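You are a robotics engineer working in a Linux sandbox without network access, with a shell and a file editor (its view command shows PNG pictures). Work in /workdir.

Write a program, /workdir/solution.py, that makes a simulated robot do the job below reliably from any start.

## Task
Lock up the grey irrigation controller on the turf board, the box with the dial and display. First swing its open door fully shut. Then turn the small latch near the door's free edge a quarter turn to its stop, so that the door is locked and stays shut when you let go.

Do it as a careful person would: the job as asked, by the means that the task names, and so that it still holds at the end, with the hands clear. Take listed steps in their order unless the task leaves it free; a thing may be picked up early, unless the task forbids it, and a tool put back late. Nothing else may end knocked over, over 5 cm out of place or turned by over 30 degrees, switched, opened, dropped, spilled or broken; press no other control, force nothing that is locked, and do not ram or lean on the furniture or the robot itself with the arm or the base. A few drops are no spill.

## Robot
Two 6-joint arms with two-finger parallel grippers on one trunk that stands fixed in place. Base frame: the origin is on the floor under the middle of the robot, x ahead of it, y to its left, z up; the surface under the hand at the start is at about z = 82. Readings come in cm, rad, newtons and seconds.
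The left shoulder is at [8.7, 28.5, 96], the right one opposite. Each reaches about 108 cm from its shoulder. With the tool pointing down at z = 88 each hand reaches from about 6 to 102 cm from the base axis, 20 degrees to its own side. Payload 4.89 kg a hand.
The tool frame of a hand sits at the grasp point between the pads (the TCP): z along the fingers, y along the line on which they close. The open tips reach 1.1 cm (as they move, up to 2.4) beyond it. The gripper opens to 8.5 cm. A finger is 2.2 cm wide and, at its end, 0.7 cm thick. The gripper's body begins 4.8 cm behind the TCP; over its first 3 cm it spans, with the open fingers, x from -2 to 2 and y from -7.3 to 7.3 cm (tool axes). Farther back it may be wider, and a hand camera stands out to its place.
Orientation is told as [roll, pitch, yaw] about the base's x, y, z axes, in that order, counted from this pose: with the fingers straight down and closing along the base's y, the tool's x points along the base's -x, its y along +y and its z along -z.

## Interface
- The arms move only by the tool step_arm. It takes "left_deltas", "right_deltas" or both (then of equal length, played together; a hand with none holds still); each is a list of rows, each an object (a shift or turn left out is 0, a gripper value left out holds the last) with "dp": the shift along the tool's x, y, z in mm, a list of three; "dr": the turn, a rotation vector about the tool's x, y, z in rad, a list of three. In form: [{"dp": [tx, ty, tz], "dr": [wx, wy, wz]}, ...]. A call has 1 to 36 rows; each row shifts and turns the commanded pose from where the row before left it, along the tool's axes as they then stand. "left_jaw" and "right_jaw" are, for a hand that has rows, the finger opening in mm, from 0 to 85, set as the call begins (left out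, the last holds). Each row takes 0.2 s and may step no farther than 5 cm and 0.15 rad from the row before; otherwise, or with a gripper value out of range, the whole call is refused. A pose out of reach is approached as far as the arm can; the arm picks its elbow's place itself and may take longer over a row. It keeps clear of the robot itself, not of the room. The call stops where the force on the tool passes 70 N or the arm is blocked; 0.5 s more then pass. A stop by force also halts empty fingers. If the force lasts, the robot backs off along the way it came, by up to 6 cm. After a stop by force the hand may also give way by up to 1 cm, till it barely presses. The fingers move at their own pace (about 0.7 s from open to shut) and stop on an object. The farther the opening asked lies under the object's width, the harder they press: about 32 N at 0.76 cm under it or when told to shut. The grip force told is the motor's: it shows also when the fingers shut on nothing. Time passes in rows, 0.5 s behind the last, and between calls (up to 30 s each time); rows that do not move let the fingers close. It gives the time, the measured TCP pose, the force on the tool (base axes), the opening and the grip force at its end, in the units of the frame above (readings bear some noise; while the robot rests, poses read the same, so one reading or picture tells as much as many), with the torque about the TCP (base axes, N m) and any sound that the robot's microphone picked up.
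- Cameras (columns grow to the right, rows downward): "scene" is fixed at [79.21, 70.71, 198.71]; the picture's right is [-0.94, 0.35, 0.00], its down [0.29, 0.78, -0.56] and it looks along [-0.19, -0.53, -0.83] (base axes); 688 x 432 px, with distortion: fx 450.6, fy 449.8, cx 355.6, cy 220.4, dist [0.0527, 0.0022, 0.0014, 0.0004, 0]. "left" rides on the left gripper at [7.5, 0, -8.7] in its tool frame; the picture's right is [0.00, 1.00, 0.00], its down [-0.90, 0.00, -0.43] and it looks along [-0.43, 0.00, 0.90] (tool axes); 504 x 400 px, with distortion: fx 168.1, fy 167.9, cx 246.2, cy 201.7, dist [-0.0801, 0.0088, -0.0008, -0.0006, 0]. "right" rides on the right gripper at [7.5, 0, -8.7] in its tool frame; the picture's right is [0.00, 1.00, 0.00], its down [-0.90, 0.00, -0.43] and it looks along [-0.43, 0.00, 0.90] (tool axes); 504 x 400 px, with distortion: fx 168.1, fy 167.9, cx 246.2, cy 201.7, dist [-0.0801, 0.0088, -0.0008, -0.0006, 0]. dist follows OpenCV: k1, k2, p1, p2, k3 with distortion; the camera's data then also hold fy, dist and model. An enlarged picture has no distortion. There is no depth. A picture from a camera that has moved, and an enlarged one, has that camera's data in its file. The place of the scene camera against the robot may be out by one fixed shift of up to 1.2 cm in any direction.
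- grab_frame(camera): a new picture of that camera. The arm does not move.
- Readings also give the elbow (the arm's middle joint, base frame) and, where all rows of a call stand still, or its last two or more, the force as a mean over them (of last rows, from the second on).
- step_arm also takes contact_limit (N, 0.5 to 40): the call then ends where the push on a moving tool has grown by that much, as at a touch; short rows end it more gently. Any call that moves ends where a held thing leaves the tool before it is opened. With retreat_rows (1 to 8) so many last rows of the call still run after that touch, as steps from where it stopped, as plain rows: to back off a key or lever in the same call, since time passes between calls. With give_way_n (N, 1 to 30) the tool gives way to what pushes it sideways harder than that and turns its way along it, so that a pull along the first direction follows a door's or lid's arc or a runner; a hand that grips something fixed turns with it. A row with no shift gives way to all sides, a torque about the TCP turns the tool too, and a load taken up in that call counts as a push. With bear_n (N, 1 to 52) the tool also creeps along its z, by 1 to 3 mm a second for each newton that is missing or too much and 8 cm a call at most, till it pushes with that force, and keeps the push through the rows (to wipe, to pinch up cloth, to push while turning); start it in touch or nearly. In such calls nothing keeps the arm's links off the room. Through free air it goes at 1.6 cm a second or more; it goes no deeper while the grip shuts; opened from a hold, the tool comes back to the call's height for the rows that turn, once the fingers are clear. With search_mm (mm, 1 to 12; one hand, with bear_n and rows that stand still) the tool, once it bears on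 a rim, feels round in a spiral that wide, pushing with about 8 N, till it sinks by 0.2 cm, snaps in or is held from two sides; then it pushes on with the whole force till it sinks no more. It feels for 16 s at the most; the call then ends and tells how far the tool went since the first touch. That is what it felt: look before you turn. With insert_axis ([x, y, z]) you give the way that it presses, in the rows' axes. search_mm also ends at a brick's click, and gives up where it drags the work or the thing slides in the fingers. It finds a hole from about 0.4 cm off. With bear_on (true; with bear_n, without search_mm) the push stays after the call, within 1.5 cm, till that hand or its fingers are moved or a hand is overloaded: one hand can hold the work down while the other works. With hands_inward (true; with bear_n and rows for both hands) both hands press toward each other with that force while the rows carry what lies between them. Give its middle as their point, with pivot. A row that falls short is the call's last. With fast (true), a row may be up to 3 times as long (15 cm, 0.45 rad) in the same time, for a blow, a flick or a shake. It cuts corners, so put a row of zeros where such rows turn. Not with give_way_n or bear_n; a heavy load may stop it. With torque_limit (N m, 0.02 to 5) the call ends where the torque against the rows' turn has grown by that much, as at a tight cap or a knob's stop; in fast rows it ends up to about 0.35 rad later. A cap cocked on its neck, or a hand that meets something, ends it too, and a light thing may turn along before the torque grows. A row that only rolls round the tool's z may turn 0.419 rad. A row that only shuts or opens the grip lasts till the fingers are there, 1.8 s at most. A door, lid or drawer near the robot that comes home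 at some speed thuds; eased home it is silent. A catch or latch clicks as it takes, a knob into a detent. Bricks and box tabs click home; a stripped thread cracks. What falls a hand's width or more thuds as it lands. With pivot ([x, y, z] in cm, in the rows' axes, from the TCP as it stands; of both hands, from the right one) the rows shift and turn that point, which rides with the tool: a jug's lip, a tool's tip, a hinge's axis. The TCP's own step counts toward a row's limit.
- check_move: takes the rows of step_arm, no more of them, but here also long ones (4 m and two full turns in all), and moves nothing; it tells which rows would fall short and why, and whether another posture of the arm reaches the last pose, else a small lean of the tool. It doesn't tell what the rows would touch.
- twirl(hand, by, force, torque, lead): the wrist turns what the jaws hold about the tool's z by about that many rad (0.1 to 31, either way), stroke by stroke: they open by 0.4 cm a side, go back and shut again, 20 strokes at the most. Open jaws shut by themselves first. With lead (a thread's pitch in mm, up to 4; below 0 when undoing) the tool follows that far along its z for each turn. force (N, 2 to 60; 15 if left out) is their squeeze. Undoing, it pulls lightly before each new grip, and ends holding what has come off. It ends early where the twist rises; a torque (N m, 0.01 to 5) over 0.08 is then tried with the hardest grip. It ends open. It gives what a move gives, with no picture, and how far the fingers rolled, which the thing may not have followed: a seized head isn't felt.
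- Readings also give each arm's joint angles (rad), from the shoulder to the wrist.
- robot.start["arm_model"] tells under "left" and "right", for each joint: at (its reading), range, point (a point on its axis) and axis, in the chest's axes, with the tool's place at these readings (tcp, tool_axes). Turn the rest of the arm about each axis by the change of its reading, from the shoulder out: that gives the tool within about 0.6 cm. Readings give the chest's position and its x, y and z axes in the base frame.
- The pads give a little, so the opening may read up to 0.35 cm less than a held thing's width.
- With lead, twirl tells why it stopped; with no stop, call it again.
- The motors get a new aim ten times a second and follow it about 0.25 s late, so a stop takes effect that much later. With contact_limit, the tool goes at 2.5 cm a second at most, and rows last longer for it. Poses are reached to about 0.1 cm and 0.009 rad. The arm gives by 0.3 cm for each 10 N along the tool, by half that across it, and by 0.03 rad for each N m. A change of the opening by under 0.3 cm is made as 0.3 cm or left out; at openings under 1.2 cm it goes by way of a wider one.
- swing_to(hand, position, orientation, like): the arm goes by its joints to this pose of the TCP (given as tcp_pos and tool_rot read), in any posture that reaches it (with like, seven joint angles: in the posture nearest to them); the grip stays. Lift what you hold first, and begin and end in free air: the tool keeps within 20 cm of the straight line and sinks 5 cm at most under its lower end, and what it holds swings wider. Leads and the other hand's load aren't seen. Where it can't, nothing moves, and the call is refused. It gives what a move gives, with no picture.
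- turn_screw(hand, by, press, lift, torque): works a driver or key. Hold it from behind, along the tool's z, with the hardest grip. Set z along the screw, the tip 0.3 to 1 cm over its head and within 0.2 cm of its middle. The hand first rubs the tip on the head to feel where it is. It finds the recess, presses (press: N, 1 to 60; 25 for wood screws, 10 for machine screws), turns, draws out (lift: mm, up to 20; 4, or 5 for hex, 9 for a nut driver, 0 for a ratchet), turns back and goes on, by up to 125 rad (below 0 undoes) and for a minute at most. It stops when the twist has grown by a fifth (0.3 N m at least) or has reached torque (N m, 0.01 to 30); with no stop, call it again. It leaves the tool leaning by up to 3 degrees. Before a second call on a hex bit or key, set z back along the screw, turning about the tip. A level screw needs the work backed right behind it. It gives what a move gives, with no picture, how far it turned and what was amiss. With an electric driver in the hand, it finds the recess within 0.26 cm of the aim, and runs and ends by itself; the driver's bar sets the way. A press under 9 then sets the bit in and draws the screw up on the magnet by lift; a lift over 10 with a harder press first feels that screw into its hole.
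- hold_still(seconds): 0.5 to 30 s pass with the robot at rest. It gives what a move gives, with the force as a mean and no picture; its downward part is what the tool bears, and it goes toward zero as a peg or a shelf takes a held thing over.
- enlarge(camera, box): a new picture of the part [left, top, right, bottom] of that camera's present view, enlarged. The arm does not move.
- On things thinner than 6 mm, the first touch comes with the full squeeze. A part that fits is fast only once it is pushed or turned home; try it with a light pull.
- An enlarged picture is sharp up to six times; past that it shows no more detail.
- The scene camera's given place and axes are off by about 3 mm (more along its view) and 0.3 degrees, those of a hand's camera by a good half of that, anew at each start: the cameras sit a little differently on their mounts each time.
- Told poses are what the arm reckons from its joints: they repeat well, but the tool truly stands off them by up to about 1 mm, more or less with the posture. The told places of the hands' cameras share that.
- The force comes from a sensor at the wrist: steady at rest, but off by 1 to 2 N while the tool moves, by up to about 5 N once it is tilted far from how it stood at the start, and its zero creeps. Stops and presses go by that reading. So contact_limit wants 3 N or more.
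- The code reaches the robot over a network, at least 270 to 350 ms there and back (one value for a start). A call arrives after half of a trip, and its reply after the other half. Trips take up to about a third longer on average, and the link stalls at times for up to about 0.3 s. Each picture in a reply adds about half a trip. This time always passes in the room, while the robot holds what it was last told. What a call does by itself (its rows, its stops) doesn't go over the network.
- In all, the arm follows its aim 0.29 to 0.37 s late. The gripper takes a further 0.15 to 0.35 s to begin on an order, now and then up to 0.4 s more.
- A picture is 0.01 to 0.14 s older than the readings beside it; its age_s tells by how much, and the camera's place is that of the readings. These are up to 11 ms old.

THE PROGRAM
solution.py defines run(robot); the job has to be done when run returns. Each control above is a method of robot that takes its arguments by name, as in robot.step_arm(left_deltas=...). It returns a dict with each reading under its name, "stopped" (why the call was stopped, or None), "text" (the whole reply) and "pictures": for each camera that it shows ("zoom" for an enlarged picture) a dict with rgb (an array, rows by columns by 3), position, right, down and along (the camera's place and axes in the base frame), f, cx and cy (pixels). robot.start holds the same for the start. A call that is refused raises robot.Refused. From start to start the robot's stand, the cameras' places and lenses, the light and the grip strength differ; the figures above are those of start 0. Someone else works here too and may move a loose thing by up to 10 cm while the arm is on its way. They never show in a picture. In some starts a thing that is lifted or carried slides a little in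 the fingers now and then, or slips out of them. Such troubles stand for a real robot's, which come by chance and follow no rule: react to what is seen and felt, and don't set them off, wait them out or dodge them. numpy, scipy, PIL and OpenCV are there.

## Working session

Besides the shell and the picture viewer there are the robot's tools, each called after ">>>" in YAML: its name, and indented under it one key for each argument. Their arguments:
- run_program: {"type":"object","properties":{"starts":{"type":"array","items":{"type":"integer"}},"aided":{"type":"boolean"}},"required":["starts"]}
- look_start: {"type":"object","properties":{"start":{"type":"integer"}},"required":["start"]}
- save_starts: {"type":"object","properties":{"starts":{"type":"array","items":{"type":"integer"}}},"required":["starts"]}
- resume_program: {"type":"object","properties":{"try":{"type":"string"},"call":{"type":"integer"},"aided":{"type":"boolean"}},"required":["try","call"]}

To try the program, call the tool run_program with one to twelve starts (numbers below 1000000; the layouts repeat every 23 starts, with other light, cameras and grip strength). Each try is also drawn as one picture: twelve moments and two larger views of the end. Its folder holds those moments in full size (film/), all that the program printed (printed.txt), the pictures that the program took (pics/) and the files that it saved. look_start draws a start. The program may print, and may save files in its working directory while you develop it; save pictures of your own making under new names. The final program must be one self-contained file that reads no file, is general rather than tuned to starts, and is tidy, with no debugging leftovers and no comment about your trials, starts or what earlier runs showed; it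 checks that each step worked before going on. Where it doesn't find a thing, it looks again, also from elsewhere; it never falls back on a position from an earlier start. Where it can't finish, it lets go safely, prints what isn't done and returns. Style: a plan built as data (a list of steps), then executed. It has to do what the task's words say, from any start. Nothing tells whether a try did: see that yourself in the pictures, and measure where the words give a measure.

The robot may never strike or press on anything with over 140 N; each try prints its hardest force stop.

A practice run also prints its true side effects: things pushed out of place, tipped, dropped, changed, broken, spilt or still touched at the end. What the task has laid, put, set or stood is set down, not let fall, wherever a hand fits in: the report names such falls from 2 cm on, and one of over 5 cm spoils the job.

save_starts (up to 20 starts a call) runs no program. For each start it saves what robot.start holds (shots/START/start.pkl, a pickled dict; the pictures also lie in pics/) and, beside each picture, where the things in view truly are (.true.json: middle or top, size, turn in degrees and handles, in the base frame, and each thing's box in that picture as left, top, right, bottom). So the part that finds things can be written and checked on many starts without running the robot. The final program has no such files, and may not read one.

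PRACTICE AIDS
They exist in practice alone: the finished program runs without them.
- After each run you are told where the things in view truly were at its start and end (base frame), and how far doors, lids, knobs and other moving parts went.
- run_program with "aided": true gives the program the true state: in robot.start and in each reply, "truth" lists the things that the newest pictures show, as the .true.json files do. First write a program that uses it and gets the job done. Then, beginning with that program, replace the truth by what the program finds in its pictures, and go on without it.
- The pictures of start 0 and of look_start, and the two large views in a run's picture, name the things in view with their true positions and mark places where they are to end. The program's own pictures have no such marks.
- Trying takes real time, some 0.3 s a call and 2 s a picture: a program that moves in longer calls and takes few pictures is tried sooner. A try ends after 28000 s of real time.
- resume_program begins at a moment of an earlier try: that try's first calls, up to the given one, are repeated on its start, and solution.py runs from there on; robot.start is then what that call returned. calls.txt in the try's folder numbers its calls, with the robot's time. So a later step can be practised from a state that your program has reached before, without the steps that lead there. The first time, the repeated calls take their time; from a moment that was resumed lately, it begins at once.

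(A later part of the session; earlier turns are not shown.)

>>> run_program:
  starts: [2302,2305,2308,2311,2314,2317,50021,71234,88888,314159,777001,999999]

```text
start 2302: the program ran to its end; ended at 127 s after 43 calls; force stops 0; side effects: none; picture: runs/016_start2302/film.png
truly, at the start (base frame, cm): controller door middle [84.1, 43.5, 127.7], turned to 140.3 degrees (shut 0.0, open 165.0); door latch middle [76.8, 53.4, 125.8], turned to 0.0 degrees (shut 90.0, open 0.0)
truly, at the end (base frame, cm): controller door middle [91.1, 15.9, 127.7], turned to 0.0 degrees (shut 0.0, open 165.0); door latch middle [90.4, 3.5, 125.8], turned to 90.0 degrees (shut 90.0, open 0.0); rain sensor test pin middle [96.4, -19.0, 146.5], slid to -0.0 (shut 0.0, open 0.4); receiver antenna middle [98.4, -5.5, 139.9], turned to 0.0 degrees (shut 0.0, open 90.0)
truly, parts that move: controller door turns from 0 (shut) to 165 (open) degrees: 140.3 at the start, -0 to 140.3 on the way, 0 at the end; door latch turns from 90 (shut) to 0 (open) degrees: 0 at the start, 0 to 90 on the way, 90 at the end; rain sensor test pin slides from 0 (shut) to 4 (open) mm: -0 at the start, -0 to -0 on the way, -0 at the end; rain bypass switch slides from 0 (shut) to 13 (open) mm: -0 at the start, -0 to -0 on the way, -0 at the end; minus button slides from 0 (shut) to 2 (open) mm: -0 at the start, -0 to -0 on the way, -0 at the end; plus button slides from 0 (shut) to 2 (open) mm: -0 at the start, -0 to -0 on the way, -0 at the end; next button slides from 0 (shut) to 2 (open) mm: -0 at the start, -0 to -0 on the way, -0 at the end; controller start button slides from 0 (shut) to 2 (open) mm: -0 at the start, -0 to -0 on the way, -0 at the end
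The door is shut and its latch is turned to the stop.

start 2305: the program ran to its end; ended at 127 s after 43 calls; force stops 0; side effects: none; picture: runs/016_start2305/film.png
truly, at the start (base frame, cm): controller door middle [84.1, 43.6, 127.7], turned to 140.3 degrees (shut 0.0, open 165.0); door latch middle [76.8, 53.4, 125.8], turned to 0.0 degrees (shut 90.0, open 0.0)
truly, at the end (base frame, cm): controller door middle [91.1, 15.9, 127.7], turned to 0.0 degrees (shut 0.0, open 165.0); door latch middle [90.4, 3.6, 125.8], turned to 90.0 degrees (shut 90.0, open 0.0); rain sensor test pin middle [96.4, -19.0, 146.5], slid to -0.0 (shut 0.0, open 0.4); receiver antenna middle [98.4, -5.5, 139.9], turned to 0.0 degrees (shut 0.0, open 90.0); rain bypass switch middle [98.9, -12.5, 133.8], slid to -0.0 (shut 0.0, open 1.3); station one bleed lever middle [90.6, -35.8, 110.6], turned to 0.0 degrees (shut 0.0, open 90.0); station one diaphragm stem middle [91.4, -38.0, 112.5], slid to -0.0 (shut 0.0, open 0.6)
truly, parts that move: controller door turns from 0 (shut) to 165 (open) degrees: 140.3 at the start, -0 to 140.3 on the way, 0 at the end; door latch turns from 90 (shut) to 0 (open) degrees: 0 at the start, 0 to 90 on the way, 90 at the end; rain sensor test pin slides from 0 (shut) to 4 (open) mm: -0 at the start, -0 to -0 on the way, -0 at the end; station one bleed lever turns from 0 (shut) to 90 (open) degrees: 0 at the start, 0 to 0 on the way, 0 at the end; station one diaphragm stem slides from 0 (shut) to 6 (open) mm: -0 at the start, -0 to -0 on the way, -0 at the end; minus button slides from 0 (shut) to 2 (open) mm: -0 at the start, -0 to -0 on the way, -0 at the end; plus button slides from 0 (shut) to 2 (open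) mm: -0 at the start, -0 to -0 on the way, -0 at the end; next button slides from 0 (shut) to 2 (open) mm: -0 at the start, -0 to -0 on the way, -0 at the end
The door is shut and its latch is turned to the stop.

start 2308: the program ran to its end; ended at 127 s after 43 calls; force stops 0; side effects: none; picture: runs/016_start2308/film.png
truly, at the start (base frame, cm): controller door middle [84.1, 43.5, 127.7], turned to 140.3 degrees (shut 0.0, open 165.0); door latch middle [76.8, 53.4, 125.8], turned to 0.0 degrees (shut 90.0, open 0.0)
truly, at the end (base frame, cm): controller door middle [91.1, 15.9, 127.7], turned to 0.0 degrees (shut 0.0, open 165.0); door latch middle [90.4, 3.5, 125.8], turned to 90.0 degrees (shut 90.0, open 0.0); rain sensor test pin middle [96.4, -19.0, 146.5], slid to -0.0 (shut 0.0, open 0.4); receiver antenna middle [98.4, -5.5, 139.9], turned to 0.0 degrees (shut 0.0, open 90.0); rain bypass switch middle [98.8, -12.5, 133.8], slid to -0.0 (shut 0.0, open 1.3)
truly, parts that move: controller door turns from 0 (shut) to 165 (open) degrees: 140.3 at the start, -0 to 140.3 on the way, 0 at the end; door latch turns from 90 (shut) to 0 (open) degrees: 0 at the start, 0 to 90 on the way, 90 at the end; rain sensor test pin slides from 0 (shut) to 4 (open) mm: -0 at the start, -0 to -0 on the way, -0 at the end; rain bypass switch slides from 0 (shut) to 13 (open) mm: -0 at the start, -0 to -0 on the way, -0 at the end; minus button slides from 0 (shut) to 2 (open) mm: -0 at the start, -0 to -0 on the way, -0 at the end; program slider slides from 0 (shut) to 20 (open) mm: 0 at the start, 0 to 0 on the way, 0 at the end; plus button slides from 0 (shut) to 2 (open) mm: -0 at the start, -0 to -0 on the way, -0 at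 the end; next button slides from 0 (shut) to 2 (open) mm: -0 at the start, -0 to -0 on the way, -0 at the end
The door is shut and its latch is turned to the stop.

start 2311: the program ran to its end; ended at 126 s after 43 calls; force stops 0; side effects: none; picture: runs/016_start2311/film.png
truly, at the start (base frame, cm): controller door middle [84.1, 43.5, 127.7], turned to 140.3 degrees (shut 0.0, open 165.0); door latch middle [76.8, 53.4, 125.8], turned to 0.0 degrees (shut 90.0, open 0.0)
truly, at the end (base frame, cm): controller door middle [91.1, 15.9, 127.7], turned to 0.0 degrees (shut 0.0, open 165.0); door latch middle [90.4, 3.5, 125.8], turned to 90.0 degrees (shut 90.0, open 0.0); rain sensor test pin middle [96.4, -19.0, 146.5], slid to -0.0 (shut 0.0, open 0.4); receiver antenna middle [98.4, -5.5, 139.9], turned to 0.0 degrees (shut 0.0, open 90.0); rain bypass switch middle [98.8, -12.5, 133.8], slid to -0.0 (shut 0.0, open 1.3)
truly, parts that move: controller door turns from 0 (shut) to 165 (open) degrees: 140.3 at the start, -0 to 140.3 on the way, 0 at the end; door latch turns from 90 (shut) to 0 (open) degrees: 0 at the start, 0 to 90 on the way, 90 at the end; rain sensor test pin slides from 0 (shut) to 4 (open) mm: -0 at the start, -0 to -0 on the way, -0 at the end; rain bypass switch slides from 0 (shut) to 13 (open) mm: -0 at the start, -0 to -0 on the way, -0 at the end; minus button slides from 0 (shut) to 2 (open) mm: -0 at the start, -0 to -0 on the way, -0 at the end; program slider slides from 0 (shut) to 20 (open) mm: 0 at the start, 0 to 0 on the way, 0 at the end; plus button slides from 0 (shut) to 2 (open) mm: -0 at the start, -0 to -0 on the way, -0 at the end; next button slides from 0 (shut) to 2 (open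) mm: -0 at the start, -0 to -0 on the way, -0 at the end
The door is shut and its latch is turned to the stop.

start 2314: the program ran to its end; ended at 129 s after 44 calls; force stops 0; side effects: none; picture: runs/016_start2314/film.png
truly, at the start (base frame, cm): controller door middle [84.1, 43.5, 127.7], turned to 140.3 degrees (shut 0.0, open 165.0); door latch middle [76.8, 53.4, 125.8], turned to 0.0 degrees (shut 90.0, open 0.0)
truly, at the end (base frame, cm): controller door middle [91.1, 15.9, 127.7], turned to 0.0 degrees (shut 0.0, open 165.0); door latch middle [90.4, 3.5, 125.8], turned to 90.0 degrees (shut 90.0, open 0.0); rain sensor test pin middle [96.4, -19.0, 146.5], slid to -0.0 (shut 0.0, open 0.4); receiver antenna middle [98.4, -5.5, 139.9], turned to 0.0 degrees (shut 0.0, open 90.0); rain bypass switch middle [98.8, -12.5, 133.8], slid to -0.0 (shut 0.0, open 1.3); station one bleed lever middle [90.6, -35.8, 110.6], turned to 0.0 degrees (shut 0.0, open 90.0); station one diaphragm stem middle [91.4, -38.0, 112.5], slid to -0.0 (shut 0.0, open 0.6)
truly, parts that move: controller door turns from 0 (shut) to 165 (open) degrees: 140.3 at the start, -0 to 140.3 on the way, 0 at the end; door latch turns from 90 (shut) to 0 (open) degrees: 0 at the start, 0 to 90 on the way, 90 at the end; rain sensor test pin slides from 0 (shut) to 4 (open) mm: -0 at the start, -0 to -0 on the way, -0 at the end; station one bleed lever turns from 0 (shut) to 90 (open) degrees: 0 at the start, 0 to 0 on the way, 0 at the end; station one diaphragm stem slides from 0 (shut) to 6 (open) mm: -0 at the start, -0 to -0 on the way, -0 at the end; minus button slides from 0 (shut) to 2 (open) mm: -0 at the start, -0 to -0 on the way,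 -0 at the end; program slider slides from 0 (shut) to 20 (open) mm: 0 at the start, 0 to 0 on the way, 0 at the end; plus button slides from 0 (shut) to 2 (open) mm: -0 at the start, -0 to -0 on the way, -0 at the end
The door is shut and its latch is turned to the stop.

start 2317: the program ran to its end; ended at 126 s after 43 calls; force stops 0; side effects: none; picture: runs/016_start2317/film.png
truly, at the start (base frame, cm): controller door middle [84.1, 43.5, 127.7], turned to 140.3 degrees (shut 0.0, open 165.0); door latch middle [76.8, 53.4, 125.8], turned to 0.0 degrees (shut 90.0, open 0.0)
truly, at the end (base frame, cm): controller door middle [91.1, 15.9, 127.7], turned to 0.0 degrees (shut 0.0, open 165.0); door latch middle [90.4, 3.5, 125.8], turned to 90.0 degrees (shut 90.0, open 0.0); rain sensor test pin middle [96.4, -19.0, 146.5], slid to -0.0 (shut 0.0, open 0.4); receiver antenna middle [98.4, -5.5, 139.9], turned to 0.0 degrees (shut 0.0, open 90.0); rain bypass switch middle [98.8, -12.5, 133.8], slid to -0.0 (shut 0.0, open 1.3)
truly, parts that move: controller door turns from 0 (shut) to 165 (open) degrees: 140.3 at the start, -0 to 140.3 on the way, 0 at the end; door latch turns from 90 (shut) to 0 (open) degrees: 0 at the start, 0 to 90 on the way, 90 at the end; rain sensor test pin slides from 0 (shut) to 4 (open) mm: -0 at the start, -0 to -0 on the way, -0 at the end; minus button slides from 0 (shut) to 2 (open) mm: -0 at the start, -0 to -0 on the way, -0 at the end; plus button slides from 0 (shut) to 2 (open) mm: -0 at the start, -0 to -0 on the way, -0 at the end; next button slides from 0 (shut) to 2 (open) mm: -0 at the start, -0 to -0 on the way, -0 at the end; controller start button slides from 0 (shut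) to 2 (open) mm: -0 at the start, -0 to -0 on the way, -0 at the end; controller dial turns from 0 (shut) to 315 (open) degrees: 0 at the start, 0 to 0 on the way, 0 at the end
The door is shut and its latch is turned to the stop.

start 50021: the program ran to its end; ended at 125 s after 44 calls; force stops 0; side effects: none; picture: runs/016_start50021/film.png
truly, at the start (base frame, cm): controller door middle [84.1, 43.5, 127.7], turned to 140.3 degrees (shut 0.0, open 165.0); door latch middle [76.8, 53.4, 125.8], turned to 0.0 degrees (shut 90.0, open 0.0)
truly, at the end (base frame, cm): controller door middle [91.1, 15.9, 127.7], turned to 0.0 degrees (shut 0.0, open 165.0); door latch middle [90.4, 3.5, 125.8], turned to 90.0 degrees (shut 90.0, open 0.0); rain sensor test pin middle [96.4, -19.0, 146.5], slid to -0.0 (shut 0.0, open 0.4); receiver antenna middle [98.4, -5.5, 139.9], turned to 0.0 degrees (shut 0.0, open 90.0); rain bypass switch middle [98.8, -12.5, 133.8], slid to -0.0 (shut 0.0, open 1.3)
truly, parts that move: controller door turns from 0 (shut) to 165 (open) degrees: 140.3 at the start, -0 to 140.3 on the way, 0 at the end; door latch turns from 90 (shut) to 0 (open) degrees: 0 at the start, 0 to 90 on the way, 90 at the end; rain sensor test pin slides from 0 (shut) to 4 (open) mm: -0 at the start, -0 to -0 on the way, -0 at the end; minus button slides from 0 (shut) to 2 (open) mm: -0 at the start, -0 to -0 on the way, -0 at the end; plus button slides from 0 (shut) to 2 (open) mm: -0 at the start, -0 to -0 on the way, -0 at the end; next button slides from 0 (shut) to 2 (open) mm: -0 at the start, -0 to -0 on the way, -0 at the end; controller start button slides from 0 (shut) to 2 (open) mm: -0 at the start, -0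 to -0 on the way, -0 at the end; controller dial turns from 0 (shut) to 315 (open) degrees: 0 at the start, 0 to 0 on the way, 0 at the end
The door is shut and its latch is turned to the stop.

start 71234: the program ran to its end; ended at 124 s after 43 calls; force stops 0; side effects: none; picture: runs/016_start71234/film.png
truly, at the start (base frame, cm): controller door middle [79.1, 43.5, 127.7], turned to 140.3 degrees (shut 0.0, open 165.0); door latch middle [71.8, 53.4, 125.8], turned to 0.0 degrees (shut 90.0, open 0.0)
truly, at the end (base frame, cm): controller door middle [86.1, 15.9, 127.7], turned to 0.0 degrees (shut 0.0, open 165.0); door latch middle [85.4, 3.5, 125.8], turned to 90.0 degrees (shut 90.0, open 0.0); rain sensor test pin middle [91.4, -19.0, 146.5], slid to -0.0 (shut 0.0, open 0.4); receiver antenna middle [93.4, -5.5, 139.9], turned to 0.0 degrees (shut 0.0, open 90.0); rain bypass switch middle [93.8, -12.5, 133.8], slid to -0.0 (shut 0.0, open 1.3)
truly, parts that move: controller door turns from 0 (shut) to 165 (open) degrees: 140.3 at the start, -0 to 140.3 on the way, 0 at the end; door latch turns from 90 (shut) to 0 (open) degrees: 0 at the start, 0 to 90 on the way, 90 at the end; minus button slides from 0 (shut) to 2 (open) mm: -0 at the start, -0 to -0 on the way, -0 at the end; plus button slides from 0 (shut) to 2 (open) mm: -0 at the start, -0 to -0 on the way, -0 at the end; program slider slides from 0 (shut) to 20 (open) mm: 0 at the start, 0 to 0 on the way, 0 at the end; next button slides from 0 (shut) to 2 (open) mm: -0 at the start, -0 to -0 on the way, -0 at the end; rain sensor test pin slides from 0 (shut) to 4 (open) mm: -0 at the start, -0 to -0 on the way, -0 at the end; controller start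 button slides from 0 (shut) to 2 (open) mm: -0 at the start, -0 to -0 on the way, -0 at the end
The door is shut and its latch is turned to the stop.

start 88888: the program ran to its end; ended at 129 s after 43 calls; force stops 0; side effects: none; picture: runs/016_start88888/film.png
truly, at the start (base frame, cm): controller door middle [79.1, 38.5, 127.7], turned to 140.3 degrees (shut 0.0, open 165.0); door latch middle [71.8, 48.4, 125.8], turned to 0.0 degrees (shut 90.0, open 0.0)
truly, at the end (base frame, cm): controller door middle [86.1, 10.9, 127.7], turned to 0.0 degrees (shut 0.0, open 165.0); door latch middle [85.4, -1.5, 125.8], turned to 90.0 degrees (shut 90.0, open 0.0); rain sensor test pin middle [91.4, -24.0, 146.5], slid to -0.0 (shut 0.0, open 0.4); receiver antenna middle [93.4, -10.5, 139.9], turned to 0.0 degrees (shut 0.0, open 90.0); rain bypass switch middle [93.8, -17.5, 133.8], slid to -0.0 (shut 0.0, open 1.3)
truly, parts that move: controller door turns from 0 (shut) to 165 (open) degrees: 140.3 at the start, -0 to 140.3 on the way, 0 at the end; door latch turns from 90 (shut) to 0 (open) degrees: 0 at the start, 0 to 90 on the way, 90 at the end; minus button slides from 0 (shut) to 2 (open) mm: -0 at the start, -0 to -0 on the way, -0 at the end; controller dial turns from 0 (shut) to 315 (open) degrees: 0 at the start, 0 to 0 on the way, 0 at the end; rain sensor test pin slides from 0 (shut) to 4 (open) mm: -0 at the start, -0 to -0 on the way, -0 at the end; rain bypass switch slides from 0 (shut) to 13 (open) mm: -0 at the start, -0 to -0 on the way, -0 at the end; plus button slides from 0 (shut) to 2 (open) mm: -0 at the start, -0 to -0 on the way, -0 at the end; next button slides from 0 (shut) to 2 (open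) mm: -0 at the start, -0 to -0 on the way, -0 at the end
The door is shut and its latch is turned to the stop.

start 314159: the program ran to its end; ended at 130 s after 44 calls; force stops 0; side effects: none; picture: runs/016_start314159/film.png
truly, at the start (base frame, cm): controller door middle [84.1, 43.6, 127.7], turned to 140.3 degrees (shut 0.0, open 165.0); door latch middle [76.8, 53.4, 125.8], turned to 0.0 degrees (shut 90.0, open 0.0)
truly, at the end (base frame, cm): controller door middle [91.1, 15.9, 127.7], turned to 0.0 degrees (shut 0.0, open 165.0); door latch middle [90.4, 3.6, 125.8], turned to 90.0 degrees (shut 90.0, open 0.0); rain sensor test pin middle [96.4, -19.0, 146.5], slid to -0.0 (shut 0.0, open 0.4); receiver antenna middle [98.4, -5.5, 139.9], turned to 0.0 degrees (shut 0.0, open 90.0); rain bypass switch middle [98.9, -12.5, 133.8], slid to -0.0 (shut 0.0, open 1.3)
truly, parts that move: controller door turns from 0 (shut) to 165 (open) degrees: 140.3 at the start, -0 to 140.3 on the way, 0 at the end; door latch turns from 90 (shut) to 0 (open) degrees: 0 at the start, 0 to 90 on the way, 90 at the end; rain sensor test pin slides from 0 (shut) to 4 (open) mm: -0 at the start, -0 to -0 on the way, -0 at the end; rain bypass switch slides from 0 (shut) to 13 (open) mm: -0 at the start, -0 to -0 on the way, -0 at the end; minus button slides from 0 (shut) to 2 (open) mm: -0 at the start, -0 to -0 on the way, -0 at the end; plus button slides from 0 (shut) to 2 (open) mm: -0 at the start, -0 to -0 on the way, -0 at the end; next button slides from 0 (shut) to 2 (open) mm: -0 at the start, -0 to -0 on the way, -0 at the end; controller start button slides from 0 (shut) to 2 (open) mm: -0 at the start, -0 to -0 on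 the way, -0 at the end
The door is shut and its latch is turned to the stop.

start 777001: the program ran to its end; ended at 124 s after 43 calls; force stops 0; side effects: none; picture: runs/016_start777001/film.png
truly, at the start (base frame, cm): controller door middle [79.1, 43.5, 127.7], turned to 140.3 degrees (shut 0.0, open 165.0); door latch middle [71.8, 53.4, 125.8], turned to 0.0 degrees (shut 90.0, open 0.0)
truly, at the end (base frame, cm): controller door middle [86.1, 15.9, 127.7], turned to 0.0 degrees (shut 0.0, open 165.0); door latch middle [85.4, 3.5, 125.8], turned to 90.0 degrees (shut 90.0, open 0.0); rain sensor test pin middle [91.4, -19.0, 146.5], slid to -0.0 (shut 0.0, open 0.4); receiver antenna middle [93.4, -5.5, 139.9], turned to 0.0 degrees (shut 0.0, open 90.0); rain bypass switch middle [93.8, -12.5, 133.8], slid to -0.0 (shut 0.0, open 1.3)
truly, parts that move: controller door turns from 0 (shut) to 165 (open) degrees: 140.3 at the start, -0 to 140.3 on the way, 0 at the end; door latch turns from 90 (shut) to 0 (open) degrees: 0 at the start, 0 to 90 on the way, 90 at the end; minus button slides from 0 (shut) to 2 (open) mm: -0 at the start, -0 to -0 on the way, -0 at the end; plus button slides from 0 (shut) to 2 (open) mm: -0 at the start, -0 to -0 on the way, -0 at the end; next button slides from 0 (shut) to 2 (open) mm: -0 at the start, -0 to -0 on the way, -0 at the end; program slider slides from 0 (shut) to 20 (open) mm: 0 at the start, 0 to 0 on the way, 0 at the end; rain sensor test pin slides from 0 (shut) to 4 (open) mm: -0 at the start, -0 to -0 on the way, -0 at the end; controller start button slides from 0 (shut) to 2 (open) mm: -0 at the start, -0 to -0 on the way, -0 at the end
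The door is shut and its latch is turned to the stop.

start 999999: the program ran to its end; ended at 126 s after 44 calls; force stops 0; side effects: none; picture: runs/016_start999999/film.png
truly, at the start (base frame, cm): controller door middle [84.1, 43.5, 127.7], turned to 140.3 degrees (shut 0.0, open 165.0); door latch middle [76.8, 53.4, 125.8], turned to 0.0 degrees (shut 90.0, open 0.0)
truly, at the end (base frame, cm): controller door middle [91.1, 15.9, 127.7], turned to 0.0 degrees (shut 0.0, open 165.0); door latch middle [90.4, 3.5, 125.8], turned to 90.0 degrees (shut 90.0, open 0.0); rain sensor test pin middle [96.4, -19.0, 146.5], slid to -0.0 (shut 0.0, open 0.4); receiver antenna middle [98.4, -5.5, 139.9], turned to 0.0 degrees (shut 0.0, open 90.0); rain bypass switch middle [98.8, -12.5, 133.8], slid to -0.0 (shut 0.0, open 1.3); station one bleed lever middle [90.6, -35.8, 110.6], turned to 0.0 degrees (shut 0.0, open 90.0)
truly, parts that move: controller door turns from 0 (shut) to 165 (open) degrees: 140.3 at the start, -0 to 140.3 on the way, 0 at the end; door latch turns from 90 (shut) to 0 (open) degrees: 0 at the start, 0 to 90 on the way, 90 at the end; rain sensor test pin slides from 0 (shut) to 4 (open) mm: -0 at the start, -0 to -0 on the way, -0 at the end; rain bypass switch slides from 0 (shut) to 13 (open) mm: -0 at the start, -0 to -0 on the way, -0 at the end; station one bleed lever turns from 0 (shut) to 90 (open) degrees: 0 at the start, 0 to 0 on the way, 0 at the end; minus button slides from 0 (shut) to 2 (open) mm: -0 at the start, -0 to -0 on the way, -0 at the end; plus button slides from 0 (shut) to 2 (open) mm: -0 at the start, -0 to -0 on the way, -0 at the end; next button slides from 0 (shut) to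 2 (open) mm: -0 at the start, -0 to -0 on the way, -0 at the end
The door is shut and its latch is turned to the stop.
```

View /workdir/runs/015_start963125/film.png

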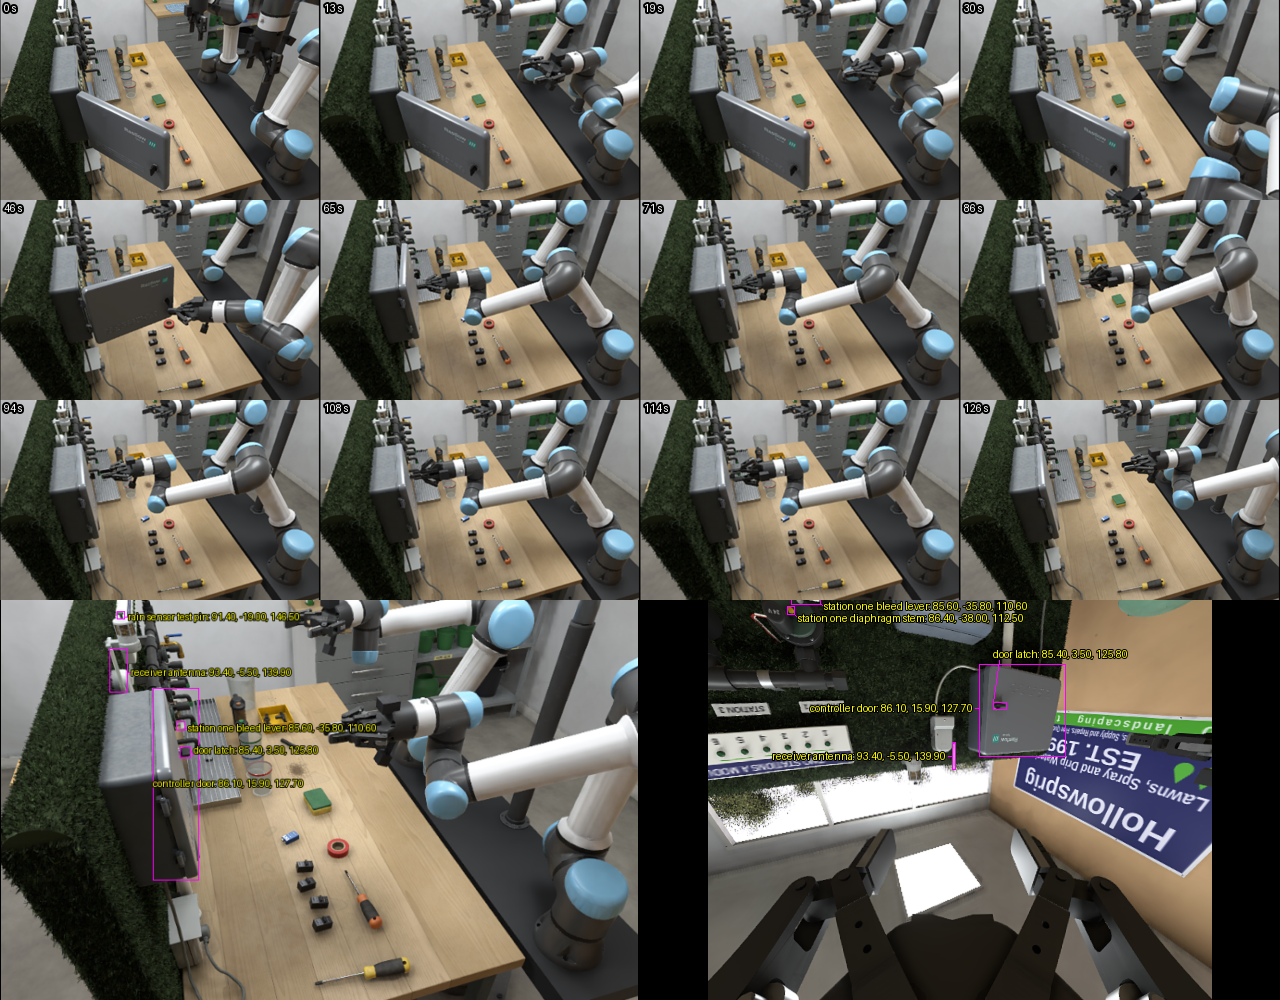

